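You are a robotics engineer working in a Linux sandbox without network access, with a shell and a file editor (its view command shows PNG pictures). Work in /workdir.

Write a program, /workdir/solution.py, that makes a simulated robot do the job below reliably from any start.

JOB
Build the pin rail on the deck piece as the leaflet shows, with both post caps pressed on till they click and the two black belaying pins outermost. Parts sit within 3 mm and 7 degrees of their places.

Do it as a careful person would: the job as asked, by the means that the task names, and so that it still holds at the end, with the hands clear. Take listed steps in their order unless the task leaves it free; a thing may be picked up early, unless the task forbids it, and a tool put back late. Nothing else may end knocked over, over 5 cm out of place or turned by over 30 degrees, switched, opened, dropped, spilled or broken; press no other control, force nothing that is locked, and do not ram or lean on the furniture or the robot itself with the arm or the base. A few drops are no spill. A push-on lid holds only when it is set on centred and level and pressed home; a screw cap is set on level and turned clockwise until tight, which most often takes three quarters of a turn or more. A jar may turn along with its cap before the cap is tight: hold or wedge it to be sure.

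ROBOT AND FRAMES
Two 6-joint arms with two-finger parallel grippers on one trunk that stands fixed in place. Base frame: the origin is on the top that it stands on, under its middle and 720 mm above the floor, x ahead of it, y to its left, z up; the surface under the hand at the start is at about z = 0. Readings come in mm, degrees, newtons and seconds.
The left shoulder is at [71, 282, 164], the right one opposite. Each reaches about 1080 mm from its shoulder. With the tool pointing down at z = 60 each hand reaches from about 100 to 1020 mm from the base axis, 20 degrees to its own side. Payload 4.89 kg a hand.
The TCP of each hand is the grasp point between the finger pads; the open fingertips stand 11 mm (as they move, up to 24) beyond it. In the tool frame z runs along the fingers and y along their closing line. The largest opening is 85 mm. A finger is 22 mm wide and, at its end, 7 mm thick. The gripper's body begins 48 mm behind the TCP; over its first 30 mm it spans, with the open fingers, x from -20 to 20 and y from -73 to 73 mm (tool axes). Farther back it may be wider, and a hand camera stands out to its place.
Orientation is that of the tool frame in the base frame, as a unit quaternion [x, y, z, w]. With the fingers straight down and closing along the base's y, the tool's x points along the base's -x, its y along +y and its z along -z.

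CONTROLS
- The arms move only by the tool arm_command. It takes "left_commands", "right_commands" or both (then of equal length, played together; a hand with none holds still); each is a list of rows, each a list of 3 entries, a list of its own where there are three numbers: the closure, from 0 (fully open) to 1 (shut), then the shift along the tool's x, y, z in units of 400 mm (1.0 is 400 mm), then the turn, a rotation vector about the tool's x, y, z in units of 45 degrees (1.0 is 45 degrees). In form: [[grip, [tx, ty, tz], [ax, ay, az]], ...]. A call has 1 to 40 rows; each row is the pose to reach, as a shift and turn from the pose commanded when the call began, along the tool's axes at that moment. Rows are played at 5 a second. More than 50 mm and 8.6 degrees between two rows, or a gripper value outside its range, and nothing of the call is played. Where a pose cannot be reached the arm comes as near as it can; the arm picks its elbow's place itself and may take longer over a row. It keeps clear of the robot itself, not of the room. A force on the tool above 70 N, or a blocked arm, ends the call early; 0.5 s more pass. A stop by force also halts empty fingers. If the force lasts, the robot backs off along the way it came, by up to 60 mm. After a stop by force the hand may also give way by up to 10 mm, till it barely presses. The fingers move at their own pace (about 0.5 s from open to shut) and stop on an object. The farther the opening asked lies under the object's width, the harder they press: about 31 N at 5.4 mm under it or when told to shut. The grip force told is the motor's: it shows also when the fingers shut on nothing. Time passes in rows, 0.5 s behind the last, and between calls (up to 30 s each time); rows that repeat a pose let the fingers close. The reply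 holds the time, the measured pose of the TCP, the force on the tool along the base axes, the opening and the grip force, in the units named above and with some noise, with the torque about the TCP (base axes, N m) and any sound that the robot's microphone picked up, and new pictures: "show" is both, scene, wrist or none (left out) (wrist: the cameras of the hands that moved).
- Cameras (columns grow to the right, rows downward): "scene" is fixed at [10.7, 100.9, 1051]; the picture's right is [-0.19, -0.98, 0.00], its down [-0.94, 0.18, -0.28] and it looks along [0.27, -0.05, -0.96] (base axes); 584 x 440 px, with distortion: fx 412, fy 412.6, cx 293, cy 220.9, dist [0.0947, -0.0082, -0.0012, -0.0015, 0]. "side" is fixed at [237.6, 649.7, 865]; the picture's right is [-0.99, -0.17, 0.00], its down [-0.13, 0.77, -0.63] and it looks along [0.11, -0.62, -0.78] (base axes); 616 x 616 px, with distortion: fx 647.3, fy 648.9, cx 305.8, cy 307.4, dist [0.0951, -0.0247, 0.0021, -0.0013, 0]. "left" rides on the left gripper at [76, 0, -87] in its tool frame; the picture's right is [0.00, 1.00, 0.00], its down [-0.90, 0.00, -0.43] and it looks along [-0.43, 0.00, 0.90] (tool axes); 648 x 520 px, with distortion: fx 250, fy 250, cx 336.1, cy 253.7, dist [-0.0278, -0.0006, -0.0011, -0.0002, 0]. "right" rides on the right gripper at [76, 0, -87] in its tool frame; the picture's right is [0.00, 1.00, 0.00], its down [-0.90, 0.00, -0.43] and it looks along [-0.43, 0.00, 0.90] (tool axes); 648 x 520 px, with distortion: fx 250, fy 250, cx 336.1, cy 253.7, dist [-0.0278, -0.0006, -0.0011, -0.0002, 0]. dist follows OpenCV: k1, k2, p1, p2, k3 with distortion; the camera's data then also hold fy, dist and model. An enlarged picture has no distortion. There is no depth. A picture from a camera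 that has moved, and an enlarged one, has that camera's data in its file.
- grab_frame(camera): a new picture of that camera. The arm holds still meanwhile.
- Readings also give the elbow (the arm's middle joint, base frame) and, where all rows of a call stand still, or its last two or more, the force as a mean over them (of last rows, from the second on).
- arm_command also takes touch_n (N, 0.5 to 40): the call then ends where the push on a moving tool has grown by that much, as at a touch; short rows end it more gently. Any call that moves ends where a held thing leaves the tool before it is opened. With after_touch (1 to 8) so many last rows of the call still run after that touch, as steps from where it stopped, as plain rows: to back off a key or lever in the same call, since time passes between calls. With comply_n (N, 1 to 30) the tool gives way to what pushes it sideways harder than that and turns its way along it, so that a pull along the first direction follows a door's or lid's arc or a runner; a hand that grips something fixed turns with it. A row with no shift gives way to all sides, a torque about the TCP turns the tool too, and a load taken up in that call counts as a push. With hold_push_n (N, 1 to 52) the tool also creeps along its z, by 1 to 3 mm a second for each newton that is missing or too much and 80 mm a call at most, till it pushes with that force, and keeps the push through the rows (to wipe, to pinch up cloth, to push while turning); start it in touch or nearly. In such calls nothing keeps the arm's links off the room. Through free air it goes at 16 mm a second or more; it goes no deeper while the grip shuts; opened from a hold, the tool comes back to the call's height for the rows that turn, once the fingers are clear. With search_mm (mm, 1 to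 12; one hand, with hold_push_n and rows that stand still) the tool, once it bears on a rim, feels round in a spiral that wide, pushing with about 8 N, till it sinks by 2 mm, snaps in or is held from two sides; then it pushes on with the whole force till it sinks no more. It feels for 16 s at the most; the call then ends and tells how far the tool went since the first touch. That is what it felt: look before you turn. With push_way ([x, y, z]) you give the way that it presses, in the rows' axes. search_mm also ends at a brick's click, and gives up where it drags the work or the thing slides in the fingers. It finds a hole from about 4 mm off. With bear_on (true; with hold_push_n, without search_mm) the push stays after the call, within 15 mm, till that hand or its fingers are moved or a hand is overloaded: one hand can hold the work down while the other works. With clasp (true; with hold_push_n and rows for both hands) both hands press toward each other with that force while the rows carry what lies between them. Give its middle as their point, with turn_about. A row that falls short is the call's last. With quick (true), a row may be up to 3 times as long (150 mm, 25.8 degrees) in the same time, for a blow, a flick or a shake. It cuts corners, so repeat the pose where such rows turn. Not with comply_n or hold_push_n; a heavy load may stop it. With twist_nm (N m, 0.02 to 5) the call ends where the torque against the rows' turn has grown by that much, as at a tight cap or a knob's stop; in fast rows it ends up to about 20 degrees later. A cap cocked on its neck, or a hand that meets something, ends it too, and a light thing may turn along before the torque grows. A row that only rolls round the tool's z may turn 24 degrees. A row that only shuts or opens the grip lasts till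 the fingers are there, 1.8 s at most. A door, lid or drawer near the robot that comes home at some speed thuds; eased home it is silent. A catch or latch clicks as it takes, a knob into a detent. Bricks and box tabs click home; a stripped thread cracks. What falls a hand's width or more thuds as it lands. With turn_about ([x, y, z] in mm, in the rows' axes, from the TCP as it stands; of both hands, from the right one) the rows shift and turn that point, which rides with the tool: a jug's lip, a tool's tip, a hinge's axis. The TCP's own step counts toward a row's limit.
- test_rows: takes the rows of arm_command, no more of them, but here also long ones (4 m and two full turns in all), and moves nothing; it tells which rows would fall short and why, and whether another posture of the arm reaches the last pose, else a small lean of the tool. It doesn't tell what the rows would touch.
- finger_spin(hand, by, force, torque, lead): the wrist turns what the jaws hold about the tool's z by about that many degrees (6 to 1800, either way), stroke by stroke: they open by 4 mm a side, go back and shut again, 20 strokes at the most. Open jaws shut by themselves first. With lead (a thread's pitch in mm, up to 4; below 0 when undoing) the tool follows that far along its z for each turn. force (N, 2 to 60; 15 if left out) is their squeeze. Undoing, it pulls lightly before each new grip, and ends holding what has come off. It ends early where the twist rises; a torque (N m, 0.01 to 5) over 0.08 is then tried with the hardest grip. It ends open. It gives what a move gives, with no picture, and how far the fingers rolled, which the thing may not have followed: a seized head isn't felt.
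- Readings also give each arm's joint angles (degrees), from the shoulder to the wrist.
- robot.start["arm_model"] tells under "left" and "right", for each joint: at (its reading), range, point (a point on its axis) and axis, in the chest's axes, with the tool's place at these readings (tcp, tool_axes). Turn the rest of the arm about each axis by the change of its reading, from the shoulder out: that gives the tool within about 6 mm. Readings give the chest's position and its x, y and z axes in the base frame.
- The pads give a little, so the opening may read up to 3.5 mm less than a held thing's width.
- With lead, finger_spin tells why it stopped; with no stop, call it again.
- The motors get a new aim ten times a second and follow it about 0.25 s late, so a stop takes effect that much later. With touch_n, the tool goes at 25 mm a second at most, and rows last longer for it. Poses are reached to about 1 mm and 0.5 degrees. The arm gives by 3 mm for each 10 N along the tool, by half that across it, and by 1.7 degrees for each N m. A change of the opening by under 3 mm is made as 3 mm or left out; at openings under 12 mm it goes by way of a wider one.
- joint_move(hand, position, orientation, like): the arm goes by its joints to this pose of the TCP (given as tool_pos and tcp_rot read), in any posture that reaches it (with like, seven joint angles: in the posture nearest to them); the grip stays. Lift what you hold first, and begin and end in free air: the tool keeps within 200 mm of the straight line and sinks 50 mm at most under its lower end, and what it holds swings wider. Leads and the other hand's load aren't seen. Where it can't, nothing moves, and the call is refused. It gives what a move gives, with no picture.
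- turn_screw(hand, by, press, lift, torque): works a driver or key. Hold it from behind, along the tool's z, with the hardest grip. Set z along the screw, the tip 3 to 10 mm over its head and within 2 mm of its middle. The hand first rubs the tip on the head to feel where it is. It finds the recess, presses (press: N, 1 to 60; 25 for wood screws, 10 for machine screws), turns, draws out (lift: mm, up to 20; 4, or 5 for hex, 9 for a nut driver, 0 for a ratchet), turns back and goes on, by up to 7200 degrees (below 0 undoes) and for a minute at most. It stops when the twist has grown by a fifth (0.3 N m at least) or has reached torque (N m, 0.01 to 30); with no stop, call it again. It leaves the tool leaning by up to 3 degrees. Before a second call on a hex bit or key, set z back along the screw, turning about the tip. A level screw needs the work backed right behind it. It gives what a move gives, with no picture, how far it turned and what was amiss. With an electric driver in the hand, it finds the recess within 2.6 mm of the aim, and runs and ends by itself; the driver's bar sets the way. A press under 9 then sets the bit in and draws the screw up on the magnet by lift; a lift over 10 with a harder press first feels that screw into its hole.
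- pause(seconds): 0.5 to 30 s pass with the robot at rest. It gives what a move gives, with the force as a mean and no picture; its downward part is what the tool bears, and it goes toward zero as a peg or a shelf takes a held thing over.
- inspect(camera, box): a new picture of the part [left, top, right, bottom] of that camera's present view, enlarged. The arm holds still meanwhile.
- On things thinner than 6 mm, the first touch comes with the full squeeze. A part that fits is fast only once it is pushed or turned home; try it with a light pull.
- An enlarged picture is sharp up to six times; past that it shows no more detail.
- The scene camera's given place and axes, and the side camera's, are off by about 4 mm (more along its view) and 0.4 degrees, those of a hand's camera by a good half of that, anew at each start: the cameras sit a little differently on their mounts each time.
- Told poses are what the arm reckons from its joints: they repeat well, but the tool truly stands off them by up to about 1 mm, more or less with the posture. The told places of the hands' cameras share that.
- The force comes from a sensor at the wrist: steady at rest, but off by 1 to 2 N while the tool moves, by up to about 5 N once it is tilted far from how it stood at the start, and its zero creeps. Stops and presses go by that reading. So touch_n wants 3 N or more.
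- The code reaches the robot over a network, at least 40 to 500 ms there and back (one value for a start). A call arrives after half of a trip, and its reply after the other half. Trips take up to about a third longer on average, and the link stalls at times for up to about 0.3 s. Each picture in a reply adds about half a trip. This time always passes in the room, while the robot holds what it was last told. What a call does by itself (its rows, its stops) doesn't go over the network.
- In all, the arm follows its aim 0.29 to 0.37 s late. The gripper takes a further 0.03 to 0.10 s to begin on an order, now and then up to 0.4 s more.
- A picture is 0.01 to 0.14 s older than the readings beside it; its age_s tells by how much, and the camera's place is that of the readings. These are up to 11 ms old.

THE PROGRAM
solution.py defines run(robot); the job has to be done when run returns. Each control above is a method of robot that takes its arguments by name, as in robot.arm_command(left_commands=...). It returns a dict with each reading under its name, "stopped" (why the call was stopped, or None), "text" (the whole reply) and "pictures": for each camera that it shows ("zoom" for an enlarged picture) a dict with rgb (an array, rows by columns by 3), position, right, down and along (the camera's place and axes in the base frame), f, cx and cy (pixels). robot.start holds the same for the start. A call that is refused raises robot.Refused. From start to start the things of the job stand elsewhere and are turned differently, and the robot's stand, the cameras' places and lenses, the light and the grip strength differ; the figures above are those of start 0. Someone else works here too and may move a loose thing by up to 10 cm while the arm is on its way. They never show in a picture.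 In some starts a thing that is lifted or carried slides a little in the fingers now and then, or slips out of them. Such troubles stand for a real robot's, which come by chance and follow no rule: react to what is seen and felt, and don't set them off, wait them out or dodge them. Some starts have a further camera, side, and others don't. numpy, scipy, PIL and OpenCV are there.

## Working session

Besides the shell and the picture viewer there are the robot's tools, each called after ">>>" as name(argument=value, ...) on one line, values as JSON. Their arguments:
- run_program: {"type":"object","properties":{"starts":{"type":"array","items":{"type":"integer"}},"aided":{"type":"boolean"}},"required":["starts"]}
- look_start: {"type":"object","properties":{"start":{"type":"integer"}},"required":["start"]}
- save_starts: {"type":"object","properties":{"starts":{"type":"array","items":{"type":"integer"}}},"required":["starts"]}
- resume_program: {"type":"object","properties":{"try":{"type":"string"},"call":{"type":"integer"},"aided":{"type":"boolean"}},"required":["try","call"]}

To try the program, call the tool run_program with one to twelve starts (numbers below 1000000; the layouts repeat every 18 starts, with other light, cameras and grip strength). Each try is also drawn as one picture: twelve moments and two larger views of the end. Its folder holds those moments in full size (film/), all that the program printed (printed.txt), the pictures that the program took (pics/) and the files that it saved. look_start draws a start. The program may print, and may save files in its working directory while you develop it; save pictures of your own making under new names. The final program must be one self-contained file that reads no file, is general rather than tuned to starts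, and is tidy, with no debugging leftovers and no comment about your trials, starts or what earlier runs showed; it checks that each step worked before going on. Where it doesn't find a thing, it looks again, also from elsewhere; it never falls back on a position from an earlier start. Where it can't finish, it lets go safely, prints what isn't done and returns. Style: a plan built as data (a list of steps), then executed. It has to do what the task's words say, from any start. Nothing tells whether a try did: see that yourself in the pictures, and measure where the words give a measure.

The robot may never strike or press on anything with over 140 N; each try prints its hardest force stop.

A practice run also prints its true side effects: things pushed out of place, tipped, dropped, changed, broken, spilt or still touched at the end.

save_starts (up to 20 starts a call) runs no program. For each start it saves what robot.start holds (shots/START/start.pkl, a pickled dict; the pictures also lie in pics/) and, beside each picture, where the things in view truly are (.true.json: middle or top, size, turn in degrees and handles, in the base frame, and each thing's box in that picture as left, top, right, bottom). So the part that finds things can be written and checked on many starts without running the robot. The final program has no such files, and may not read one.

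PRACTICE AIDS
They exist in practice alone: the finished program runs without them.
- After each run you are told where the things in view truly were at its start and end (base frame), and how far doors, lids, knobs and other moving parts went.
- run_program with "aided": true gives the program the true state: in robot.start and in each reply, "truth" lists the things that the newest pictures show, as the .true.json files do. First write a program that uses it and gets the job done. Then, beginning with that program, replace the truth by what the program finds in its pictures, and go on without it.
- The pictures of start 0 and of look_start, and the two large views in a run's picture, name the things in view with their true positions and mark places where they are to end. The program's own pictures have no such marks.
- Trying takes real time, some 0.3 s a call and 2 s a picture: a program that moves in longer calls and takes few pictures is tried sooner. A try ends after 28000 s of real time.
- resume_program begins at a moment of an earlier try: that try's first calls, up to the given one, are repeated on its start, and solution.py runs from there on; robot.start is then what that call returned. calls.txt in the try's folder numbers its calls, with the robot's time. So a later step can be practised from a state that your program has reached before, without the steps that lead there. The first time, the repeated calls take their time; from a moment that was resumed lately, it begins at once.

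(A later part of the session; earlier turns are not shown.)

```bash
cd /workdir && cat src/d_arm.py src/e_bench.py
```

```text
# ---------------------------------------------------------------- the arms


class Trouble(Exception):
    """A move or a check did not go as planned."""


def stride(start, goal):
    """The length of a move, with a turn counted as the shift that takes as long."""
    return max(np.divide(apart(start, goal), (1, 0.15)))


def line(start, goal, pace=40.0):
    """The poses of the rows that lead straight to a goal, at most pace mm apart."""
    count = int(stride(start, goal) / pace) + 1
    return [between(start, goal, (k + 1) / count) for k in range(count)]


class Arm:
    """An arm with its hand and its camera, and what it holds."""

    def __init__(self, robot, name):
        self.robot, self.name = robot, name
        self.read(robot.start)
        self.aim, self.opening = self.pose, OPEN
        self.load = self.hold = self.origin = None
        self.clicks = 0
        model = robot.start["arm_model"][name]
        chest = shift(*robot.start["chest position"])
        chest[:3, :3] = np.transpose(robot.start["chest axes"])
        self.pivots = carry(chest, model["point"])
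        self.axes = unit(np.array(model["axis"])) @ chest[:3, :3].T
        self.limits = np.transpose(model["range"])
        self.first_joints, self.first_pose = np.array(model["at"]), self.pose
        self.frame = robot.start["pictures"][name]
        self.camera = inv(self.pose) @ camera_pose(self.frame)
        self.mount, self.palette = np.eye(4), None

    def call(self, control, **arguments):
        try:
            return control(**arguments)
        except self.robot.Refused as refusal:
            raise Trouble(f"the robot refused: {refusal}") from refusal

    def read(self, reply):
        self.pose = shift(*reply[f"{self.name}_tool_pos"])
        self.pose[:3, :3] = Rotation.from_quat(reply[f"{self.name}_tcp_rot"]).as_matrix()
        self.gap = reply[f"{self.name}_finger_gap"]
        self.joints = np.array(reply[f"{self.name}_joint angles"])

    def forward(self, joints):
        """The tool's pose, and a point and the axis of each joint."""
        pose, pivots, axes = np.eye(4), [], []
        for pivot, axis, change in zip(self.pivots, self.axes, joints - self.first_joints):
            pivots.append(carry(pose, pivot))
            axes.append(pose[:3, :3] @ axis)
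            pose = pose @ shift(*pivot) @ turn(*axis * change) @ shift(*-pivot)
        return pose @ self.first_pose, np.array(pivots), np.array(axes)

    def solve(self, pose):
        """The joint angles that reach a pose with the elbow up, or None."""
        joints = self.first_joints.copy()
        for _ in range(30):
            tool, pivots, axes = self.forward(joints)
            error = np.r_[(pose[:3, 3] - tool[:3, 3]) / 8, turn_of(pose @ inv(tool))]
            if norm(error) < 0.01:
                joints[6] = (joints[6] + 180) % 360 - 180
                inside = (joints >= 0.98 * self.limits[0]) & (joints <= 0.98 * self.limits[1])
                return joints if inside.all() and joints[3] > 20 and 25 < joints[5] < 155 else None
            rates = np.hstack([np.radians(np.cross(axes, tool[:3, 3] - pivots)) / 8, axes])
            step = rates @ np.linalg.solve(rates.T @ rates + 1e-3 * np.eye(6), error)
            joints += step * min(1, 25 / abs(step[:6]).max())
        return None

    def bones(self, joints):
        """The corners of the line along the links, from the foot to the flange."""
        tool, pivots, _ = self.forward(joints)
        across = unit(pivots[1] - pivots[0])
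        elbow = pivots[3] + across * dot(pivots[1] - pivots[3], across)
        return np.array([pivots[0] * (1, 1, 0), *pivots[:2], elbow, *pivots[3:],
                         carry(tool, (0, 0, -190))])

    def links(self, joints):
        """The middles of balls that cover the links; the first eight stay over the foot."""
        bones = self.bones(joints)
        return np.concatenate(np.linspace(bones[:-1], bones[1:], 8, axis=1))

    def bodies(self, joints, pose, gap):
        """The links and the hand as things that are in the way."""
        bones = self.bones(joints)
        ball = np.vstack([circle(40, z, 6) for z in (-40, 40)] + [circle(58, 0, 6)])
        links = Solid([swept(ball, pair) for pair in zip(bones, bones[1:])], None, 500)
        return [Body([links]), Body(gripper(gap), pose)]

    def strain(self, pose):
        """How awkward a pose is: leant, turned, or too near or far."""
        return (angle(pose[:3, 2], -UP) / 15 + angle(pose[:3, 1], DOWN[:3, 1]) / 120
                + abs(norm(pose[:2, 3] - self.pivots[0, :2]) - 520) / 300)

    def rows(self, poses):
        steps = [inv(self.aim) @ pose for pose in poses]
        return {f"{self.name}_commands": [
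            [1 - self.opening / OPEN, (step[:3, 3] / 400).tolist(), (turn_of(step) / 45).tolist()]
            for step in steps]}

    def sweep(self, start, goal, pace=40.0):
        """The poses of the rows that turn the joints evenly from one pose to another, or None."""
        ends = self.solve(start), self.solve(goal)
        if ends[0] is None or ends[1] is None:
            return None
        poses = [self.forward(joints)[0] for joints in np.linspace(*ends, 9)]
        longest = max(map(stride, poses, poses[1:]))
        return [self.forward(joints)[0] for joints in np.linspace(*ends, int(8 * longest / pace) + 2)]

    def reaches(self, *poses):
        """Whether the robot says that it can come down on these poses in turn."""
        start, goal = (raised(pose, max(0, 220 - pose[2, 3])) for pose in (self.pose, poses[0]))
        way = self.sweep(start, goal, 150.0)
        return bool(way) and "fall short" not in self.call(
            self.robot.test_rows, **self.rows(way + list(poses)))["text"]

    def reckon_aim(self, poses, touched):
        """Works out the pose that the robot now aims at, since the next rows count from it."""
        aims = poses[-1:]
        if touched:
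            aims = [aim for ends in zip([self.aim] + poses, poses) for aim in line(*ends, 0.5)]
        aim = min(aims, key=lambda aim: norm((aim - self.pose)[:3, 3]))
        self.aim = between(aim, self.pose, 0.4 if max(apart(aim, self.pose)) < 1.5 else 1)

    def play(self, poses, **options):
        """Moves through poses; a move that isn't meant to touch anything has to arrive."""
        for first in range(0, len(poses), 26):
            piece = poses[first:first + 26]
            reply = self.call(self.robot.arm_command, **self.rows(piece), **options)
            self.read(reply)
            self.reckon_aim(piece, touched=bool(options and reply["stopped"]))
            self.clicks += "snap" in str(reply.get("heard"))
            if self.load:
                self.load.pose = self.pose @ self.hold
                if self.gap < 2.5 or "left the" in (reply["stopped"] or ""):
                    raise Trouble(f"the {self.load.kind.name} slipped out of the fingers")
            if options and reply["stopped"]:
                return
            if not options and (reply["stopped"] or apart(self.pose, piece[-1])[0] > 25):
                raise Trouble(f"the {self.name} arm did not arrive ({reply['stopped']})")

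    def move(self, goal, pace=40.0, **options):
        self.play(line(self.aim, goal, pace) + [goal], **options)

    def settle(self, goal, points):
        """Moves until points that ride with the hand are within 0.4 mm of their goals."""
        points = carry(inv(self.pose), points)
        for _ in range(3):
            self.play(line(self.aim, raised(goal, 3), 10) + [goal] * 2)
            if abs(carry(self.pose, points) - carry(goal, points))[:, :2].max() < 0.4:
                return

    def grip(self, opening):
        self.opening = opening
        self.play([self.aim] * 3)

    def picture(self, points):
        """An enlarged picture that takes in these points."""
        seen = carry(inv(self.pose @ self.camera @ self.mount), points)
        rays = np.clip(seen / np.maximum(seen[:, 2:], 1), (-2, -2, 1), (2, 2, 1))
        pixels = cv2.projectPoints(rays, np.zeros(3), np.zeros(3), lens_matrix(self.frame),
                                   np.asarray(self.frame.get("dist", np.zeros(5)), float))[0][:, 0]
        size = np.array(self.frame["rgb"].shape[1::-1])
        low, high = np.clip([pixels.min(0), pixels.max(0)], 0, size)
        half = size * np.clip(((high - low) / size).max(), 1 / 6, 0.9) / 2
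        middle = np.clip((low + high) / 2, half, size - half)
        window = np.r_[middle - half, middle + half].astype(int).tolist()
        picture = self.call(self.robot.inspect, camera=self.name, box=window)["pictures"]["zoom"]
        self.pose = camera_pose(picture) @ inv(self.camera)
        return picture


# ---------------------------------------------------------------- the bench

BEARINGS = range(0, 360, 45)
# Rounds of looks for missing parts: a spot from the board's middle, and the sides to look from.
SEARCH = [[(-10, y, BEARINGS) for y in (-140, 140)],
          [(-10, y, (side,)) for side in (0, 180) for y in (140, -140)],
          [(x, y, BEARINGS) for x, y in ((60, 400), (-170, 170), (-170, -170), (60, -400))]]


def cheapest_first(options):
    return [option[1:] for option in sorted(options, key=lambda option: option[0])]


class Bench:
    """What is known of the things on the bench, and how the hands get about among them."""

    def __init__(self, robot, kit):
        self.robot, self.kit = robot, kit
        self.arms = [Arm(robot, "left"), Arm(robot, "right")]
        self.board, self.deck, self.leaflet = Body(BOARD), Body(DECK), Body(LEAFLET)
        self.fixtures = [self.board, self.deck, self.leaflet, Body(TRUNK)]
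        self.room, self.parts, self.hints, self.waiting = [], [], [], {}

    # Getting about

    def obstacles(self, arm, part):
        """All that an arm must keep clear of, the other arm in its waiting place included."""
        other = [body for each, bodies in self.waiting.items() if each is not arm for body in bodies]
        things = self.room + self.fixtures + self.parts + other
        return [thing for thing in things if thing is not part]

    def clear(self, arm, pose, gap, margin, part=None):
        """Whether the hand and the arm fit at a pose, leaving aside the part that it handles."""
        things = self.obstacles(arm, part)
        for solid, more in zip(gripper(gap), (0, 1.5)):
            hand = Body([solid], pose)
            if any(hand.meets(thing, margin + more + 4 * (thing is self.leaflet)) for thing in things):
                return False
        joints = arm.solve(pose)
        if joints is None:
            return False
        balls = arm.links(joints)[8:]
        return all(thing.distance(balls, LINK_RADIUS).min() >= LINK_RADIUS for thing in things)

    def passable(self, arm, pose, margin):
        """Whether the hand and its load can pass through a pose."""
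        if not arm.load:
            return self.clear(arm, pose, arm.opening, margin)
        if not self.clear(arm, pose, round(arm.gap), margin, arm.load):
            return False
        load = arm.load.at(pose @ arm.hold)
        return (load.distance(arm.links(arm.solve(pose)), LINK_RADIUS).min() >= LINK_RADIUS
                and not any(load.meets(thing, margin) for thing in self.obstacles(arm, arm.load)))

    def route(self, arm, goal):
        """The rows' poses that go up, across and down to a goal; a load goes low and slowly."""
        corners, levels, pace = Body(gripper(0)).corners, (160, 220, 285, 110, 70), 40
        if arm.load:
            corners = np.vstack([corners, carry(arm.hold, arm.load.corners)])
            levels, pace = sorted(levels), 20
        for level in levels:
            start, end = (raised(pose, max(0, level - carry(pose, corners)[:, 2].min()))
                          for pose in (arm.aim, goal))
            up, down = line(arm.aim, start, 0.75 * pace), line(end, goal, 0.75 * pace)
            across = arm.sweep(start, end, pace)
            if (across and all(self.passable(arm, pose, 0) for pose in up[1:] + down)
                    and all(self.passable(arm, pose, 10) for pose in across[1:-1])):
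                return up + across + [end] + down + [goal]
        raise Trouble(f"the {arm.name} hand finds no free way")

    def waiting_place(self, arm):
        x = min(self.leaflet.pose[0, 3] - 20, 540)
        return shift(x, 470 if arm.name == "left" else -325, 370) @ DOWN

    def park(self, arm):
        goal = self.waiting_place(arm)
        if apart(arm.pose, goal)[0] > 15:
            arm.play(self.route(arm, goal))

    def take_turn(self, arm):
        """One arm works at a time, while the other waits aside."""
        for other in self.arms:
            if other is not arm:
                self.park(other)
        return arm

    def travel(self, arm, goal, opening):
        self.arm = self.take_turn(arm)
        if arm.palette is None:
            self.calibrate(arm)
        arm.opening = opening
        arm.play(self.route(arm, goal))

    def effort(self, arm, pose):
        return arm.strain(pose) + 1.5 * (arm is not self.arm)

    # Looking

    def look(self, arm, points):
        picture = arm.picture(points)
        hands = [body for each in self.arms
                 for body in each.bodies(each.joints, each.pose, max(round(each.gap) - 2, 0))]
        return View(picture, arm.mount, arm.palette, self.fixtures + self.parts + hands)

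    def vantage(self, spot, distance, bearings, arms):
        """An arm, a pose from which its camera sees a spot, and the bearing of its sight."""
        probes = spot + np.vstack([circle(radius, 5, 8) for radius in (8, 25)])
        gaze = carry(turn(y=-8), UP)
        options = []
        for tilt, bearing in product((16, 32), bearings):
            sight = carry(turn(z=bearing) @ turn(y=-tilt), -UP)
            eye = spot - distance * sight
            hidden = np.any([thing.hides(eye, probes) for thing in self.fixtures + self.parts], 0)
            for arm, yaw in product(arms, BEARINGS):
                pose = turn(z=yaw) @ DOWN
                pose = swing(carry(pose, gaze), sight) @ pose
                pose = shift(*eye - carry(pose, arm.camera[:3, 3])) @ pose
                options.append((self.effort(arm, pose) + 6 * hidden.mean(), arm, pose, bearing, eye))
        for arm, pose, bearing, eye in cheapest_first(options):
            if self.clear(arm, pose, OPEN, 10):
                balls, ray = arm.links(arm.solve(pose)), np.linspace(eye, spot, 12)
                unblocked = norm(balls[:, None] - ray, axis=2).min() > LINK_RADIUS + 15
                if unblocked and self.take_turn(arm).reaches(pose):
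                    return arm, pose, bearing
        raise Trouble("no hand can look there")

    def view_of(self, spot, radius, bearings=BEARINGS):
        """Takes a hand to where it sees round a spot; returns the view and its bearing."""
        arm, pose, bearing = self.vantage(spot, max(260, 1.9 * radius), bearings, self.arms)
        self.travel(arm, pose, OPEN)
        return self.look(arm, spot + circle(radius, 0)), bearing

    def find_fixtures(self, picture):
        """Finds the board, the deck and the leaflet roughly, in a fixed camera's picture."""
        view = View(picture)
        rough, results = find_board(view), []
        for yaw in (0, 180):
            self.board.pose = rough @ turn(z=yaw)
            self.deck.pose = self.board.pose @ DECK_ON_BOARD
            view.read_palette(self.deck)
            both = [self.board, self.deck]
            free = dict.fromkeys(both, Freedom(rough, 10, 10, 0.1, 0.1, 0.1, 3))
            results.append((fit([(view, body) for body in both], free, (15, 10, 5, 2)), self.board.pose))
        sureness, self.board.pose = max(results, key=lambda result: result[0])
        self.deck.pose = self.board.pose @ DECK_ON_BOARD
        contrast, self.leaflet.pose = find_leaflet(view, self.board)
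        return sureness > 0.65 and contrast > 0.07

    def begin(self):
        """Finds the fixtures, drawing the hands back if they are in the way, and then the parts."""
        reach = np.vstack([arm.links(arm.joints) for arm in self.arms])
        cameras = [name for name in ("scene", "side") if name in self.robot.start["pictures"]]
        for attempt, camera in enumerate(cameras * 3):
            if self.find_fixtures(self.robot.grab_frame(camera=camera)["pictures"][camera]):
                break
            for arm, y in zip(self.arms, (400, -310)):
                arm.move(raised(arm.pose, 370 - arm.pose[2, 3]))
                arm.move(shift(460 - 10 * attempt, y, 370) @ DOWN)
        else:
            raise Trouble("the board and the leaflet are not to be seen")
        self.room = room(max(self.leaflet.extent[:, 0].max(), reach[:, 0].max() + 75),
                         min(RIGHT_WALL, reach[:, 1].min() - LINK_RADIUS - 10))
        for arm in self.arms:
            place = self.waiting_place(arm)
            self.waiting[arm] = arm.bodies(arm.solve(place), place, OPEN)
        self.calibrate(self.take_turn(self.arm))
        self.survey()

    def calibrate(self, arm):
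        """Finds the deck, and from it and the open fingers how a camera sits on its hand."""
        arm.opening = OPEN
        bearings = list(BEARINGS)
        for _ in range(3):
            _, pose, bearing = self.vantage(self.deck.centre, 300, bearings, [arm])
            bearings.remove(bearing)
            arm.play(self.route(arm, pose) + [pose] * 2)
            far = self.look(arm, carry(self.deck.pose, box((-100, 100), (-160, 160), (0,))))
            near = self.look(arm, carry(arm.pose, box((-18, 18), (-52, 52), (-24, 18))))
            near.palette, near.blockers = far.read_palette(self.deck), []
            fingers = Body(pads(arm.gap), arm.pose)
            together = [self.board, self.deck, self.leaflet]
            free = dict.fromkeys(together, Freedom(self.deck.pose, 15, 15, 0.01, 0.001, 0.001, 2))
            fit([(far, self.deck)], free, (25, 15, 8, 4))
            free.update(dict.fromkeys((far, near), Freedom(near.pose, 3, 3, 3, 0.25, 0.25, 0.25)))
            if fit([(far, self.deck), (near, fingers)], free, (6,) + WIDE) > 0.75:
                arm.mount, arm.palette = inv(arm.pose @ arm.camera) @ near.pose, far.palette
                return
        raise Trouble(f"the {arm.name} camera does not make out the deck and its own fingers")

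    def missing(self):
        """The kinds of which fewer parts are known than the kit has."""
        kinds = {kind.name: kind for kind in self.kit}.values()
        return [kind for kind in kinds if sum(part.kind is kind for part in self.parts)
                < sum(each is kind for each in self.kit)]

    def rest(self, part):
        """Corrects a small error in a loose part's height, so that it lies on what is under it."""
        lifts = np.arange(-4, 6, 0.25)
        supports = [self.room[0], self.board, self.deck]
        free = [not any(part.at(raised(part.pose, lift)).meets(support, 0) for support in supports)
                for lift in lifts]
        if free[-1] and not free[0]:
            part.pose = raised(part.pose, lifts[free.index(True)])

    def add(self, part, views):
        """Takes note of a part, unless it is one that is known already."""
        if part and all(norm(part.centre - other.centre) > 8 for other in self.parts):
            self.rest(part)
            self.parts.append(part)
            for view in views:
                view.blockers.append(part)

    def forget(self, part):
        """Marks a part as one that has to be found again."""
        self.parts.remove(part)
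        self.hints.append((part.kind, np.minimum(part.centre, (np.inf, np.inf, 40))))

    def check_holders(self, views):
        for view, kind in product(views, self.missing()):
            for x, y in kind.holders:
                part = Body(kind.solids, self.board.pose @ shift(x, y), kind)
                freedom = Freedom(part.pose, 1.5, 1.5, 0.3, 0.5, 0.5, 0.5)
                if filled([view], part) > 0.5 and match([view], part, freedom, FINE) > 0.7:
                    self.add(part, views)

    def examine(self, kind, spot):
        """Looks at a spot from two sides; returns the part of this kind that is there, or None."""
        radius = 1.15 * Body(kind.solids).radius + 45
        first, bearing = self.view_of(spot, radius)
        if not any(blobs(first, kind, spot[2])):
            return None
        with suppress(Trouble):
            second, _ = self.view_of(spot, radius, [bearing + more for more in (135, 180, 225)])
            return locate([first, second], kind, spot)
        second, _ = self.view_of(spot, radius, [bearing - 90, bearing + 90])
        return locate([first, second], kind, spot)

    def survey(self):
        """Looks for the missing parts: where they were last seen, then in ever wider rounds."""
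        while self.hints:
            with suppress(Trouble):
                self.add(self.examine(*self.hints.pop()), [])
        for stations in SEARCH:
            if not self.missing():
                return
            views = []
            for x, y, bearings in stations:
                with suppress(Trouble):
                    views.append(self.view_of(self.board.pose[:3, 3] + (x, y, 0), 200, bearings)[0])
            self.check_holders(views)
            for kind in self.missing():
                tried = []
                while any(each is kind for each in self.missing()) and len(tried) < 4:
                    fresh = [blob for view in views for blob in blobs(view, kind)
                             if blob.likeness > -0.5 and blob.spot[0] > 0 and abs(blob.spot[1]) < 560
                             and all(norm(blob.spot - spot) > 30 for spot in tried)]
                    if not fresh:
                        break
                    tried.append(max(fresh, key=lambda blob: blob.likeness).spot)
                    with suppress(Trouble):
                        self.add(self.examine(kind, tried[-1]), views)
```

```bash
cd /workdir && cat src/f_job.py
```

```text
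# ---------------------------------------------------------------- choosing a grasp

HOVER = 20
LEANS = range(-165, 180, 15)
MOST_LEAN = 66
FREE_SPOTS = [(-55, 200), (-85, 215), (-30, 225), (85, 90), (85, -90), (-90, 100), (-90, -90)]

# grip: the tool's pose on the part     width: the gap that holds it     opening: the gap before
Grasp = namedtuple("Grasp", "arm part grip width opening")


def ways_across(kind):
    """The directions from which fingers can shut on a part's sides, with the heights for it."""
    return [(turn(z=spin) @ turn(y=180 + lean), kind.grips)
            for spin, lean in product(kind.spins, LEANS)]


def ways_endwise(kind):
    """The same for fingers that shut on a part's two ends."""
    length = np.ptp(Body(kind.solids).corners[:, 2])
    return [(turn(z=spin) @ turn(x=side), [length / 2])
            for spin, side in product(range(0, 360, 15), (90, -90)) if length < OPEN - 20]


def grips(part, way, heights, width):
    """The tool's poses on a part for one direction, the firmest first."""
    kind, downhill = part.kind, -np.sign((part.pose @ way)[2, 0])
    spots = [(0, depth) for depth in (kind.depth, kind.depth / 2 + 1, 3.5)]
    spots += [(4, 7), (6, 5), (7.5, 3.5), (1.5, 3), (-1.5, 3), (-6, 3.5), (0, 1), (0, -1)]
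    for (across, depth), height in product(spots, heights):
        if depth >= 3 or kind is RAIL:
            yield shift(z=height) @ way @ shift(-across * downhill, 0, depth - fingertip(width))


def lean_of(pose):
    return angle(pose[:3, 2], -UP)


def backed(pose, distance):
    """A tool pose drawn back upward, in the plane of its finger plates."""
    return shift(*distance * unit(UP - pose[2, 1] * pose[:3, 1])) @ pose


class Planner:
    """Chooses how to take hold of parts, with regard to where they are to go."""

    def __init__(self, bench):
        self.bench = bench
        self.tried = []

    def setbacks(self, pose):
        """How often the hand has already tried much the same pose."""
        return sum(distance < 40 and degrees < 20
                   for distance, degrees in (apart(pose, other) for other in self.tried))

    def opening_for(self, arm, part, pose, width):
        """An opening with which the hand can come down on a part and shut, or None."""
        if self.bench.clear(arm, pose, width, 0.7, part):
            for opening in (width + 20, width + 12, width + 7):
                if all(self.bench.clear(arm, backed(pose, back), opening, 0.7, part)
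                       for back in (0, 15, 35, 60)):
                    return opening
        return None

    def can_let_go(self, grasp, pose, above):
        """Whether the hand has room to come down to a pose, to open, and to rise again."""
        return all(self.bench.clear(grasp.arm, at, grasp.width + more, 0.5, grasp.part)
                   for at, more in ((pose, 9), (pose, 0), (above, 9)))

    def seatings(self, grasp, step):
        """The turns of a part in its seat that leave room for the hand, each with its drop."""
        kind, seat = step.kind, self.bench.deck.pose @ step.seat
        options = []
        for end, spin, drop in product(kind.ends, kind.spins, (0, kind.slack)):
            twist = turn(x=end) @ turn(z=spin)
            pose = raised(seat @ twist @ grasp.grip, drop)
            if lean_of(pose) < MOST_LEAN + 8:
                options.append((grasp.arm.strain(pose) + 2 * bool(drop), twist, drop, pose))
        for twist, drop, pose in cheapest_first(options):
            above = raised(pose, kind.entry + HOVER - drop)
            if self.can_let_go(grasp, pose, above):
                yield twist, drop, (above, pose)

    def grasps(self, parts, ways, serves):
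        """Grasps that fit and serve a purpose, the easiest first; each way comes with its cost."""
        options = [(cost + self.bench.effort(arm, pose) + 2 * self.setbacks(pose), arm, part, way, heights)
                   for part, (cost, way, heights), arm in product(parts, ways, self.bench.arms)
                   if lean_of(pose := part.pose @ shift(z=heights[0]) @ way) < MOST_LEAN]
        for arm, part, way, heights in cheapest_first(options):
            width = round(np.ptp(part.corners @ way[:3, 1]))
            for grip in grips(part, way, heights, width):
                grasp = Grasp(arm, part, grip, width, self.opening_for(arm, part, part.pose @ grip, width))
                if grasp.opening and serves(grasp):
                    yield grasp
                    break

    def direct_grasps(self, parts, step):
        """Grasps that serve both for picking up and for seating."""
        seats = [step.seat @ turn(x=end) @ turn(z=spin) for end in step.kind.ends for spin in (0, 180)]
        ways = [(lean / 12 + (lean / 45) ** 2, way, heights) for way, heights in ways_across(step.kind)
                if (lean := min(lean_of(seat @ way) for seat in seats)) < MOST_LEAN]
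        return self.grasps(parts, ways, lambda grasp: any(self.seatings(grasp, step)))

    def in_reach(self, grasp):
        pose = grasp.part.pose @ grasp.grip
        return self.bench.take_turn(grasp.arm).reaches(backed(pose, 60), pose)

    def grasp_for(self, parts, step):
        """The easiest grasp with which one of these parts can be seated, or None."""
        for grasp in self.direct_grasps(parts, step):
            if self.in_reach(grasp) and any(grasp.arm.reaches(*poses) for _, _, poses
                                            in islice(self.seatings(grasp, step), 3)):
                return grasp
        return None

    def places(self, part):
        """Poses in which a part can be laid down in the open."""
        axis = part.pose[:3, 2]
        upright = part.kind is CAP and axis[2] > 0.7
        level = swing(axis, UP if upright else axis * (1, 1, 0)) @ placed(part.pose, np.zeros(3))
        for (x, y), yaw in product(FREE_SPOTS, sorted(range(-135, 181, 45), key=abs)):
            laid = part.at(self.bench.board.pose @ shift(x, y) @ turn(z=yaw) @ level @ shift(*-part.middle))
            place = raised(laid.pose, BOARD_TOP - laid.extent[:, 2].min())
            laid.pose = raised(place, 11)
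            if not any(laid.meets(thing, 10) for thing in self.bench.obstacles(None, part)):
                yield place

    def transfer_for(self, part, step):
        """A grasp and a place to lay a part down so that it can then be seated, or None."""
        def handy(place):
            pose, part.pose = part.pose, place
            found = any(self.direct_grasps([part], step))
            part.pose = pose
            return found

        ways = [(0, *way) for way in ways_across(part.kind)] + [(2, *way) for way in ways_endwise(part.kind)]
        places = list(islice(filter(handy, self.places(part)), 6))
        for grasp in filter(self.in_reach, self.grasps([part], ways, bool)):
            for place in places:
                pose = place @ grasp.grip
                if self.can_let_go(grasp, pose, raised(pose, 50)) and grasp.arm.reaches(pose):
                    return grasp, place
        return None


# ---------------------------------------------------------------- building

PECKS = [(0, 0), (0, 0), (0, 0.7), (0.6, -0.4), (-0.6, -0.4), (1.3, 0.6), (-1.3, 0.6), (0, -1.4)]
Step = namedtuple("Step", "stage name action kind seat")


def misfit(part, seat):
    """How far a part's ends are from their places in a seat: sideways, and upward."""
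    ends = box((0,), (0,), (part.corners[:, 2].min(), part.corners[:, 2].max()))
    errors = min((carry(part.pose, ends) - carry(seat @ turn(x=end), ends)
                  for end in part.kind.ends), key=norm)
    return norm(errors[:, :2], axis=1).max(), errors[:, 2].max()


class Builder:
    """Carries out the steps of the plan on a bench."""

    def __init__(self, bench):
        self.bench, self.planner = bench, Planner(bench)
        self.done = {}

    def loose_parts(self, kind):
        return [part for part in self.bench.parts
                if part.kind is kind and part not in self.done.values()]

    def lose(self, part, why):
        self.bench.forget(part)
        self.done = {name: other for name, other in self.done.items() if other is not part}
        return Trouble(f"the {part.kind.name} {why}")

    # Measuring

    def measure_deck(self, view, around):
        """The deck's pose as a picture has it, from all that stands firmly on it."""
        deck = self.bench.deck
        known = {body: body.pose for body in [deck, *self.done.values()]}
        firm = [body for body in known if body is deck or body.kind.spins is not ROUND]
        freedom = Freedom(shift(*around), 2, 2, 0.7, 0.15, 0.15, 0.4)
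        sureness = fit([(view, body) for body in firm], dict.fromkeys(firm, freedom))
        seen = deck.pose if sureness > FOUND else known[deck]
        change = inv(known[deck]) @ seen
        slide = np.r_[change[:2, 3], 0, 0, 0, turn_of(change)[2]]
        for body, pose in known.items():
            body.pose = nudged(pose, known[deck], slide / 2)
        return seen

    def measure_load(self, arm, step):
        """Finds how the part sits in the fingers, and returns the view of it and its seat."""
        part = arm.load
        view = self.bench.look(arm, np.vstack([swept(part.extent, square(8, 0)), self.surroundings(step)]))
        part.pose = arm.pose @ arm.hold
        if track(view, part, Freedom(arm.pose @ shift(z=12), 3, 0.5, 3, 1, 5, 1)) < FOUND:
            raise Trouble(f"the {part.kind.name} is not to be made out in the fingers")
        arm.hold = inv(arm.pose) @ part.pose
        return view

    def surroundings(self, step):
        """Points round the mouth of a seat, for a picture to take in."""
        radius = 38 if step.kind is POST else 25
        return (self.bench.deck.pose @ step.seat)[:3, 3] + circle(radius, step.kind.entry)

    def shows_seated(self, view, part, step, tolerance):
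        seat = self.measure_deck(view, part.centre) @ step.seat
        part.pose = seat
        sureness = match([view], part, Freedom(shift(*part.centre), 0.5, 0.5, 3, 0.7, 0.7, 0.5))
        sideways, upward = misfit(part, seat)
        part.pose = self.bench.deck.pose @ step.seat
        return sureness > FOUND and sideways < 2.5 and upward < tolerance

    def is_seated(self, part, step, tolerance, view=None):
        """Whether a part is in its seat; where a view leaves doubt, it is looked at again."""
        view = view or self.bench.look(self.bench.arm, np.vstack([part.extent, self.surroundings(step)]))
        for bearings in ((0, 45, 315), (135, 180, 225), None):
            if self.shows_seated(view, part, step, tolerance):
                return True
            if bearings:
                view, _ = self.bench.view_of(part.centre, part.radius + 25, bearings)
        return False

    # Handling

    def pick(self, grasp):
        arm, part, grip, width, opening = grasp
        before = part.centre
        self.planner.tried.append(part.pose @ grip)
        self.bench.travel(arm, backed(part.pose @ grip, 60), opening)
        view = self.bench.look(arm, swept(part.extent, square(15, 0)))
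        sureness = track(view, part, Freedom(shift(*before), 4, 4, 0.7, 0.7, 0.7, 3))
        if sureness < FOUND or norm(part.centre - before) > 6:
            raise self.lose(part, "is not to be seen where it was")
        self.bench.rest(part)
        pose = part.pose @ grip
        arm.move(backed(pose, 55))
        arm.move(backed(pose, 6), 5, touch_n=5)
        if apart(arm.pose, pose)[0] < 9:
            arm.move(pose, 2.5, touch_n=4)
        if apart(arm.pose, pose)[0] > 3:
            raise self.lose(part, "could not be reached: the fingers touched something")
        arm.grip(0)
        if not -4 < arm.gap - width < 2.5:
            arm.grip(opening)
            raise self.lose(part, "was not between the fingers")
        hold = inv(arm.pose) @ part.pose
        arm.load, arm.hold, arm.origin = part, shift(y=-(hold @ grip)[1, 3]) @ hold, part.pose
        arm.move(raised(arm.aim, 40), 10)

    def lower(self, arm, seat, end):
        """Lowers the held part to a height over its seat, jiggling it where it may catch."""
        kind, goal = arm.load.kind, seat @ inv(arm.hold)
        height = kind.entry + 3
        arm.settle(raised(goal, height), arm.load.extent)
        for peck, (x, y) in enumerate(PECKS):
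            jiggle = np.roll(circle(0.5, 0, 4), peck, 0) + (x, y, 0)
            poses = [shift(*jiggle[k % 4] + z * UP) @ goal
                     for k, z in enumerate(np.arange(height, end + 2, -1.2))]
            arm.play(poses + [raised(goal, end)] * 2, touch_n=kind.push)
            height = misfit(arm.load, seat)[1] + 1.5
            if height < max(end, 0) + 5:
                return

    def insert(self, grasp, step):
        """Brings the held part into its seat, measuring both anew before each try."""
        arm, part, kind = grasp.arm, grasp.part, step.kind
        for _ in range(8):
            seatings = self.planner.seatings(grasp._replace(grip=inv(arm.hold)), step)
            choice = next((each for each in seatings if arm.reaches(*each[2])), None)
            if choice is None:
                raise Trouble(f"the hand has no room to seat the {kind.name} as it is held")
            twist, drop, (above, _) = choice
            if max(apart(arm.pose, above)) > 15:
                self.bench.travel(arm, above, 0)
            arm.move(above, 10)
            view = self.measure_load(arm, step)
            seat = self.measure_deck(view, self.surroundings(step).mean(0)) @ step.seat @ twist
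            sideways, upward = misfit(part, seat)
            if sideways > 4 or abs(upward - kind.entry - HOVER) > 4:
                continue
            self.lower(arm, seat, drop or -1)
            self.measure_load(arm, step)
            sideways, upward = misfit(part, seat)
            if sideways < 4 and upward < kind.slack + 1:
                return
            arm.move(raised(arm.aim, kind.entry + HOVER - upward), 5)
        raise Trouble(f"the {kind.name} does not go into its seat")

    def release(self, arm):
        arm.load = None
        arm.grip(round(arm.gap) + 9)
        arm.move(backed(arm.aim, 50), 12)

    def lay_down(self, arm, place):
        part = arm.load
        self.bench.travel(arm, raised(place @ inv(arm.hold), 45), 0)
        self.lower(arm, place, -2)
        self.bench.forget(part)
        self.release(arm)

    def free_hand(self):
        """After trouble: the hand rises, and a part that is still held goes back where it lay."""
        arm = self.bench.arm
        try:
            arm.move(raised(arm.aim, np.clip(200 - arm.pose[2, 3], 0, 45)), 12)
            if arm.load:
                self.lay_down(arm, arm.origin)
        finally:
            if arm.load and arm.gap < 2.5:
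                self.bench.forget(arm.load)
                arm.load = None

    def bring_out(self, part, step):
        """Moves a part that can't be seated from where it lies to a better place."""
        transfer = self.planner.transfer_for(part, step)
        if transfer is None:
            raise self.lose(part, "lies where no hand can take it")
        grasp, place = transfer
        self.pick(grasp)
        self.lay_down(grasp.arm, place)

    # The actions that steps name

    def mount(self, step):
        """Takes a loose part, sets it into its seat and sees that it sits there."""
        tolerance = 4.0 if step.kind is CAP else 2.0
        for _ in range(3):
            self.bench.survey()
            parts = self.loose_parts(step.kind)
            if not parts:
                raise Trouble(f"no loose {step.kind.name} is to be seen")
            for part in parts:
                if max(np.abs(misfit(part, self.bench.deck.pose @ step.seat))) < tolerance + 1:
                    return part
            grasp = self.planner.grasp_for(parts, step)
            if grasp is None:
                self.bring_out(parts[0], step)
                continue
            self.pick(grasp)
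            self.insert(grasp, step)
            self.release(grasp.arm)
            if not self.is_seated(grasp.part, step, tolerance):
                raise self.lose(grasp.part, "does not sit in its seat")
            return grasp.part
        raise Trouble(f"the {step.kind.name} does not come to lie handily")

    def press(self, step):
        """Presses a cap home with the shut fingertips, harder each time, till it clicks."""
        bench = self.bench
        cap = min((part for part in self.done.values() if part.kind is CAP),
                  key=lambda part: misfit(part, bench.deck.pose @ step.seat))
        touches = [raised(step.seat, CAP_HEIGHT + fingertip(0)) @ turn(z=yaw) @ DOWN for yaw in (0, 90, -90)]
        for arm, touch in product([bench.arm] + bench.arms, touches):
            pose = bench.deck.pose @ touch
            if bench.clear(arm, pose, 0, 1, cap) and bench.take_turn(arm).reaches(pose):
                break
        else:
            raise Trouble("no hand has room to press the cap")
        bench.travel(arm, raised(pose, 45), 40)
        if not self.is_seated(cap, step, 4.5):
            raise self.lose(cap, "does not sit on its post")
        pose = bench.deck.pose @ touch
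        bench.travel(arm, raised(pose, 25), 0)
        arm.move(raised(pose, 8), 10)
        arm.move(raised(pose, -2), 2, touch_n=4)
        arm.clicks = 0
        for force in (30, 42, 52):
            arm.play([arm.aim] * 10, hold_push_n=force)
            if arm.clicks:
                break
        arm.move(raised(arm.aim, 40), 10)
        bench.travel(arm, raised(pose, 45), 40)
        if not self.is_seated(cap, step, 2.0 if arm.clicks else 1.0):
            raise Trouble("the cap has not clicked home")
        return cap

    # Carrying out

    def is_due(self, step, plan):
        """Whether a step is still open while all earlier stages are done."""
        return step.name not in self.done and all(
            other.name in self.done for other in plan if other.stage < step.stage)

    def attempt(self, step):
        try:
            if self.bench.arm.load:
                raise Trouble("the hand is not free")
            part = step.action(self, step)
        except Trouble as trouble:
            print(f"Trouble with '{step.name}': {trouble}")
            with suppress(Trouble):
                self.free_hand()
        else:
            self.done[step.name] = part
            self.planner.tried.clear()
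            print(f"Done: {step.name}")

    def review(self, plan):
        """Looks over the whole build; steps whose part is not in its seat are open again."""
        view, _ = self.bench.view_of(self.bench.deck.centre + 80 * UP, 140, (0, 45, 315))
        for step in plan:
            part = self.done.get(step.name)
            if part and not self.is_seated(part, step, 4.0 if step.kind is CAP else 2.5, view):
                print(f"Trouble with '{step.name}': {self.lose(part, 'has left its seat')}")

    def carry_out(self, plan, rounds=3, tries=5):
        for _ in range(rounds):
            for step, _ in product(plan, range(tries)):
                if self.is_due(step, plan):
                    self.attempt(step)
            self.review(plan)
            if len(self.done) == len(plan):
                return


def make_plan():
    """The leaflet's stages in their order; each seat is a pose on the top of the deck."""
    mount, press = Builder.mount, Builder.press
    sides = list(zip(("right", "left"), MORTISES))
    pins = [BLACK_PIN] + 4 * [WOODEN_PIN] + [BLACK_PIN]
    return [
        *(Step(1, f"set the {side} post", mount, POST, shift(0, y, -15)) for side, y in sides),
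        Step(2, "lay the rail", mount, RAIL, shift(z=72) @ turn(z=90) @ turn(y=90)),
        *(Step(3, f"set the {side} cap", mount, CAP, shift(0, y, 79)) for side, y in sides),
        *(Step(4, f"press the {side} cap", press, CAP, shift(0, y, 79)) for side, y in sides),
        *(Step(5, f"set a {kind.name} in hole {number}", mount, kind, shift(0, y, 47))
          for number, (kind, y) in enumerate(zip(pins, PIN_HOLES), 1)),
    ]


def run(robot):
    plan = make_plan()
    bench = Bench(robot, [step.kind for step in plan if step.action is Builder.mount])
    builder = Builder(bench)
    try:
        bench.begin()
        builder.carry_out(plan)
    except Trouble as trouble:
        print(f"Stopping: {trouble}")
    for arm in bench.arms:
        with suppress(Trouble):
            bench.park(arm)
    undone = [step.name for step in plan if step.name not in builder.done]
    print("Not done: " + ", ".join(undone) if undone else "The pin rail is built.")
```

```bash
cd /workdir && cat debug.py offl.py dev.py ed.py build.sh lg.py
```

```text
# ======== development only: logging, overlays, replies
import pickle as _pk, time as _time, traceback as _tb, sys as _sys
np.set_printoptions(precision=2, suppress=True, linewidth=200)
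_LOG=[]; _REC=[]; _N=[0,0]; _TRUTH=[None]; _CLOCK=[0]; _OUT=['']; _SAMPLES=[]
def _log(*a): _LOG.append(f'[{_N[0]} {_CLOCK[0]:.0f}s] '+' '.join(str(x) for x in a))
def _P(p): return f'{p[:3,3].round(1)} z{p[:3,2].round(2)} x{p[:3,0].round(2)}'
class _Proxy:
    def __init__(s,r): s.r=r; s.start=dict(r.start); s.Refused=r.Refused; _REC.append(s.strip(s.start))
    def strip(s,r):
        r=dict(r)
        if r.get('pictures'): r['pictures']={k:{**p,'rgb':None} for k,p in r['pictures'].items()}
        return r
    def __getattr__(s,n):
        def f(**k):
            try: r=getattr(s.r,n)(**k)
            except s.Refused as e: _N[0]+=1; _REC.append(str(e)); _log('REFUSED',n,e); raise
            _N[0]+=1; _REC.append(s.strip(r)); _CLOCK[0]=r.get('clock',_CLOCK[0])
            if r.get('truth'): _TRUTH[0]=r['truth']
            if n=='arm_command':
                h='left' if 'left_commands' in k else 'right'
                extra=[l for l in r['text'].splitlines() if not l.startswith(('left_','right_','clock','chest','left joints','right joints','stopped in','stops so far','hardest'))]
                _log('   cmd',h,len(k[h+'_commands']),{a:b for a,b in k.items() if 'commands' not in a} or '',r[h+'_tool_pos'],'F',r[h+'_force'],'gap',r[h+'_finger_gap'],*extra,(r['stopped'] or '')[:70])
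            elif n=='test_rows' and 'every' not in r['text']: _log('   test',r['text'][:170])
            return r
        return f
def _overlay(view,bodies,tag):
    im=np.uint8(255*(np.clip(view.rgb,0,255)/255)**.75)[...,::-1].copy()
    for b in bodies:
        for s in b.solids:
            if not s.colour: continue
            p,o,d=find_edges(view,b,s,0.5)
            if not len(p): continue
            for q,e,t in zip(view.pixels(p),d,2.5*np.hypot(.12,.5*view.grain(p))):
                cv2.circle(im,(int(q[0]*16),int(q[1]*16)),16,(0,255,0) if abs(e)<t else (255,0,255),-1,cv2.LINE_AA,4)
    _N[1]+=1; cv2.putText(im,f'{view.n} {tag}',(5,20),0,.6,(0,255,255),2); cv2.imwrite(f'{_OUT[0]}o{_N[1]:03d}_{view.n}_{tag.split()[0]}.jpg',im)
    _SAMPLES.append((view.n,tag,view.pose,view.palette and tuple(view.palette),[(b.kind.name if b.kind else b.solids[0].colour,b.pose) for b in bodies],view.hand,view.state))
def _wrap(owner,name,after):
    old=owner[name] if isinstance(owner,dict) else getattr(owner,name)
    def new(*a,**k):
        t=_time.process_time(); r=old(*a,**k); after(r,_time.process_time()-t,*a,**k); return r
    owner.__setitem__(name,new) if isinstance(owner,dict) else setattr(owner,name,new)
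_Q=[0,0]
def _true(part):
    c=[np.array(t['centre']) for t in _TRUTH[0] or [] if 'centre' in t]
    return 'err '+str(min((part.centre-x for x in c),key=norm).round(1)) if c else ''
def _look(v,t,b,arm,pts): v.n=_N[0]; v.hand=(arm.pose,arm.gap); v.state=([x.pose for x in b.fixtures],[(p.kind.name,p.pose) for p in b.parts]); b.views=getattr(b,'views',[])[-3:]+[v]
_wrap(Bench,'look',_look)
_wrap(globals(),'fit',lambda r,t,*a:_Q.__setitem__(0,r))
_wrap(globals(),'match',lambda r,t,*a:_Q.__setitem__(1,r))
def _cal(r,t,b,arm):
    _log('calibrated',arm.name,f'{_Q[0]:.2f}',arm.mount[:3,3],turn_of(arm.mount),'deck',b.deck.pose[:3,3],turn_of(b.deck.pose),'leaflet',b.leaflet.pose[:2,3],arm.palette)
    _overlay(b.views[-2],[b.deck],'caldeck'); _overlay(b.views[-1],[Body(pads(arm.gap),arm.pose)],'calpads')
_wrap(Bench,'calibrate',_cal)
def _hold(r,t,b,views):
    _log('holders',[p.kind.name for p in b.parts])
    for v in views:
        _overlay(v,b.parts,'survey')
        for k in b.missing(): _log('  blobs',v.n,k.name,[(round(float(x.likeness),2),x.spot[:2].round().tolist()) for x in blobs(v,k)])
_wrap(Bench,'check_holders',_hold)
def _loc(r,t,views,kind,near):
    q=match(views,r.at(r.pose),Freedom(r.pose,.1,.1,.1,.1,.1,.1),FINE) if r else 0
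    _log('locate',kind.name,near.round(),f'{t:.1f}s',r and f'{r.centre.round(1)} {_P(r.pose)} q {q:.2f} fill {filled(views,r):.2f} {_true(r)}')
    for v in views: _overlay(v,[r] if r else [],f'locate {kind.name} {q:.2f}')
_wrap(globals(),'locate',_loc)
def _trk(r,t,v,b,f):
    _log('track',b.kind.name,f'q {r:.2f} fill {filled([v],b):.2f}',b.centre.round(1),_true(b),'inhand',(inv(v.hand[0])@b.pose)[:3,3],np.degrees((inv(v.hand[0])@b.pose)[:3,2])); _overlay(v,[b],f'track {b.kind.name} {r:.2f}')
_wrap(globals(),'track',_trk)
def _md(r,t,s,v,around):
    C=r@inv(s.bench.deck.pose); _log('deck',f'q {_Q[0]:.2f}',carry(C,around)-around,turn_of(C),'now',s.bench.deck.pose[:2,3],turn_of(s.bench.deck.pose)[2].round(2))
    if _Q[0]<0.8 or 1:
        bs=[b for b in dict.fromkeys([s.bench.deck,*s.done.values()]) if not b.kind or b.kind.spins is not ROUND]; old=[b.pose for b in bs]
        for b in bs: b.pose=C@b.pose
        _overlay(v,bs,f'deck {_Q[0]:.2f}')
        for b,p in zip(bs,old): b.pose=p
_wrap(Builder,'measure_deck',_md)
def _mf(r,t,part,seat):
    who=_sys._getframe(2).f_code.co_name
    if who in('insert','shows_seated','lower'): _log('misfit',who,part.kind.name,np.round(r,2),f'q {_Q[1]:.2f}')
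    if who=='shows_seated': _overlay(_sys._getframe(2).f_locals['view'],[part],f'seated {part.kind.name} {_Q[1]:.2f}')
_wrap(globals(),'misfit',_mf)
def _G(r): return f'{r.arm.name} tool {_P(r.part.pose@r.grip)} grip {_P(r.grip)} {r.width} {r.opening}'
_wrap(Planner,'grasp_for',lambda r,t,s,parts,step:_log('GRIP',step.name,f'{t:.1f}s',r and _G(r)))
_wrap(Planner,'transfer_for',lambda r,t,s,part,step:_log('TRANSFER',step.name,f'{t:.1f}s',r and _G(r[0])+' to '+_P(r[1])))
_print=print
def print(*a):
    _log('>>>',*a)
    if not str(a[0]).startswith('Done'): _print(*a)
_run=run
def run(robot):
    t=_time.process_time()
    try: _run(_Proxy(robot))
    except BaseException: _log(_tb.format_exc()); _print(_tb.format_exc()[-900:])
    finally:
        _log('cpu',_time.process_time()-t)
        open(_OUT[0]+'log.txt','w').write('\n'.join(_LOG)+'\n'); _pk.dump(_SAMPLES,open(_OUT[0]+'samples.pkl','wb'))
        if not _OUT[0]:
            for r in _REC:
                if isinstance(r,dict):
                    for p in (r.get('pictures') or {}).values(): p['rgb']=None
            _pk.dump(_REC,open('replies.pkl','wb'))
"""offline access to the views that a dev run logged"""
import pickle, json, glob, numpy as np, cv2
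from dev import *
def load_views(g,run,tags=None,calls=None):
    tans={}
    S=pickle.load(open(f'{run}/samples.pkl','rb')); R=pickle.load(open(f'{run}/replies.pkl','rb'))
    K={k.name:k for k in (g['POST'],g['RAIL'],g['CAP'],g['WOODEN_PIN'],g['BLACK_PIN'])}
    files=sorted(glob.glob(f'{run}/pics/*_zoom.png'),key=lambda f:int(f.split('/')[-1].split('_')[0]))
    files=dict(zip([n for n,r in enumerate(R) if n and isinstance(r,dict) and 'zoom' in (r.get('pictures') or {})],files))
    for n,tag,pose,pal,bodies,hand,state in S:
        if tags and tag!='caldeck' and not any(tag.startswith(t) for t in tags): continue
        if calls and tag!='caldeck' and n not in calls: continue
        pic=dict(R[n]['pictures']['zoom']); pic['rgb']=cv2.imread(files[n])[...,::-1]
        fx=[g['Body'](s,p) for s,p in zip((g['BOARD'],g['DECK'],g['LEAFLET'],g['TRUNK']),state[0])]
        parts=[g['Body'](K[k].solids,p,K[k]) for k,p in state[1]]
        v=g['View'](pic,tan=None,blockers=fx+parts+[g['Body'](g['gripper'](max(round(hand[1])-2,0)),hand[0])])
        v.pose=pose; v.n=n; v.tag=tag; v.hand=hand; v.fx=fx; v.parts=parts
        v.tan=pal if isinstance(pal,np.ndarray) else tans.get(tuple(pal[0]))
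        if tag=='caldeck' and v.tan is None: tans[tuple(pal[0])]=v.read_tan(fx[1])
        if tags and not any(tag.startswith(t) for t in tags): continue
        v.truth=R[n].get('truth') or []
        v.bodies=[]
        for k,p in bodies:
            if k in K:
                b=g['Body'](K[k].solids,p,K[k])
                near=[q for q in parts if q.kind is b.kind and np.linalg.norm(q.centre-b.centre)<12]
                if near: b=near[0]; b.prior=b.pose; b.pose=p
                v.bodies.append(b)
        yield v
import pickle, glob, sys, time
def load_src(names='abc'):
    g={}
    for f in sorted(glob.glob('/workdir/src/*.py')):
        if f.split('/')[-1][0] in names: exec(compile(open(f).read(),f,'exec'),g)
    return g
def overlay(g,view,bodies,reach=0.5):
    import numpy as np, cv2
    im=np.uint8(255*(np.clip(view.rgb,0,255)/255)**.75)[...,::-1].copy()
    for b in bodies:
        for s in b.solids:
            if not s.colour: continue
            p,o,d=g['find_edges'](view,b,s,reach)
            if not len(p): continue
            tol=2.5*np.hypot(.12,.5*view.grain(p))
            for q,e,t in zip(view.pixels(p),d,tol):
                cv2.circle(im,(int(q[0]*16),int(q[1]*16)),14,(0,255,0) if abs(e)<t else (255,0,255),-1,cv2.LINE_AA,4)
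    return im
def sheet(ims,out,cols=3):
    import numpy as np, cv2
    h=max(i.shape[0] for i in ims); w=max(i.shape[1] for i in ims)
    W=np.zeros((h*((len(ims)+cols-1)//cols),w*cols,3),np.uint8)
    for k,i in enumerate(ims): W[h*(k//cols):h*(k//cols)+i.shape[0],w*(k%cols):w*(k%cols)+i.shape[1]]=i
    if W.shape[1]>1950: W=cv2.resize(W,None,fx=1950/W.shape[1],fy=1950/W.shape[1],interpolation=cv2.INTER_AREA)
    cv2.imwrite(out,W)
def sub(path,*pairs):
    path='/workdir/'+path; s=open(path).read()
    for a,b in zip(pairs[::2],pairs[1::2]):
        assert s.count(a)==1,(s.count(a),a)
        s=s.replace(a,b)
    open(path,'w').write(s)
def span(path,a,b,new):
    """replaces from the start of a up to (not including) b"""
    path='/workdir/'+path; s=open(path).read(); assert s.count(a)==1,(s.count(a),a)
    i=s.index(a); j=s.index(b,i+1) if b else len(s)
    open(path,'w').write(s[:i]+new+s[j:])
#!/bin/sh
# ./build.sh        -> final solution.py ; ./build.sh dev [extra.py] -> with logging
cd /workdir
if [ "$1" = dev ]; then cat src/*.py debug.py $2 > solution.py; else cat src/*.py > solution.py; fi
python3 -c "import solution" && wc -l solution.py
"""lg.py run a b : log lines of calls a..b ; lg.py run moves : truth changes"""
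import sys,re,pickle,numpy as np
run='runs/'+sys.argv[1]
if sys.argv[2]=='moves':
    R=pickle.load(open(run+'/replies.pkl','rb')); known=[]
    a,b=(int(sys.argv[3]),int(sys.argv[4])) if len(sys.argv)>3 else (1,1e9)
    for n,r in enumerate(R):
        if not isinstance(r,dict): continue
        for t in r.get('truth') or []:
            if 'centre' not in t: continue
            c=np.array(t['centre'])
            if not any(k==t['name'] and np.linalg.norm(c-p)<2.5 for k,p in known):
                known.append((t['name'],c))
                if a<=n<=b: print(n,round(r.get('clock',0)),t['name'],c,'yaw',t['yaw'],'tilt',t['tilt'])
else:
    a,b=int(sys.argv[2]),int(sys.argv[3]); k=0
    for l in open(run+'/log.txt'):
        m=re.match(r'\[(\d+) ',l)
        if m and a<=int(m[1])<=b and (len(sys.argv)<5 or re.search(sys.argv[4],l)):
            print(re.sub(r' +',' ',l.rstrip())[:210]); k+=1
            if k>120: break
```

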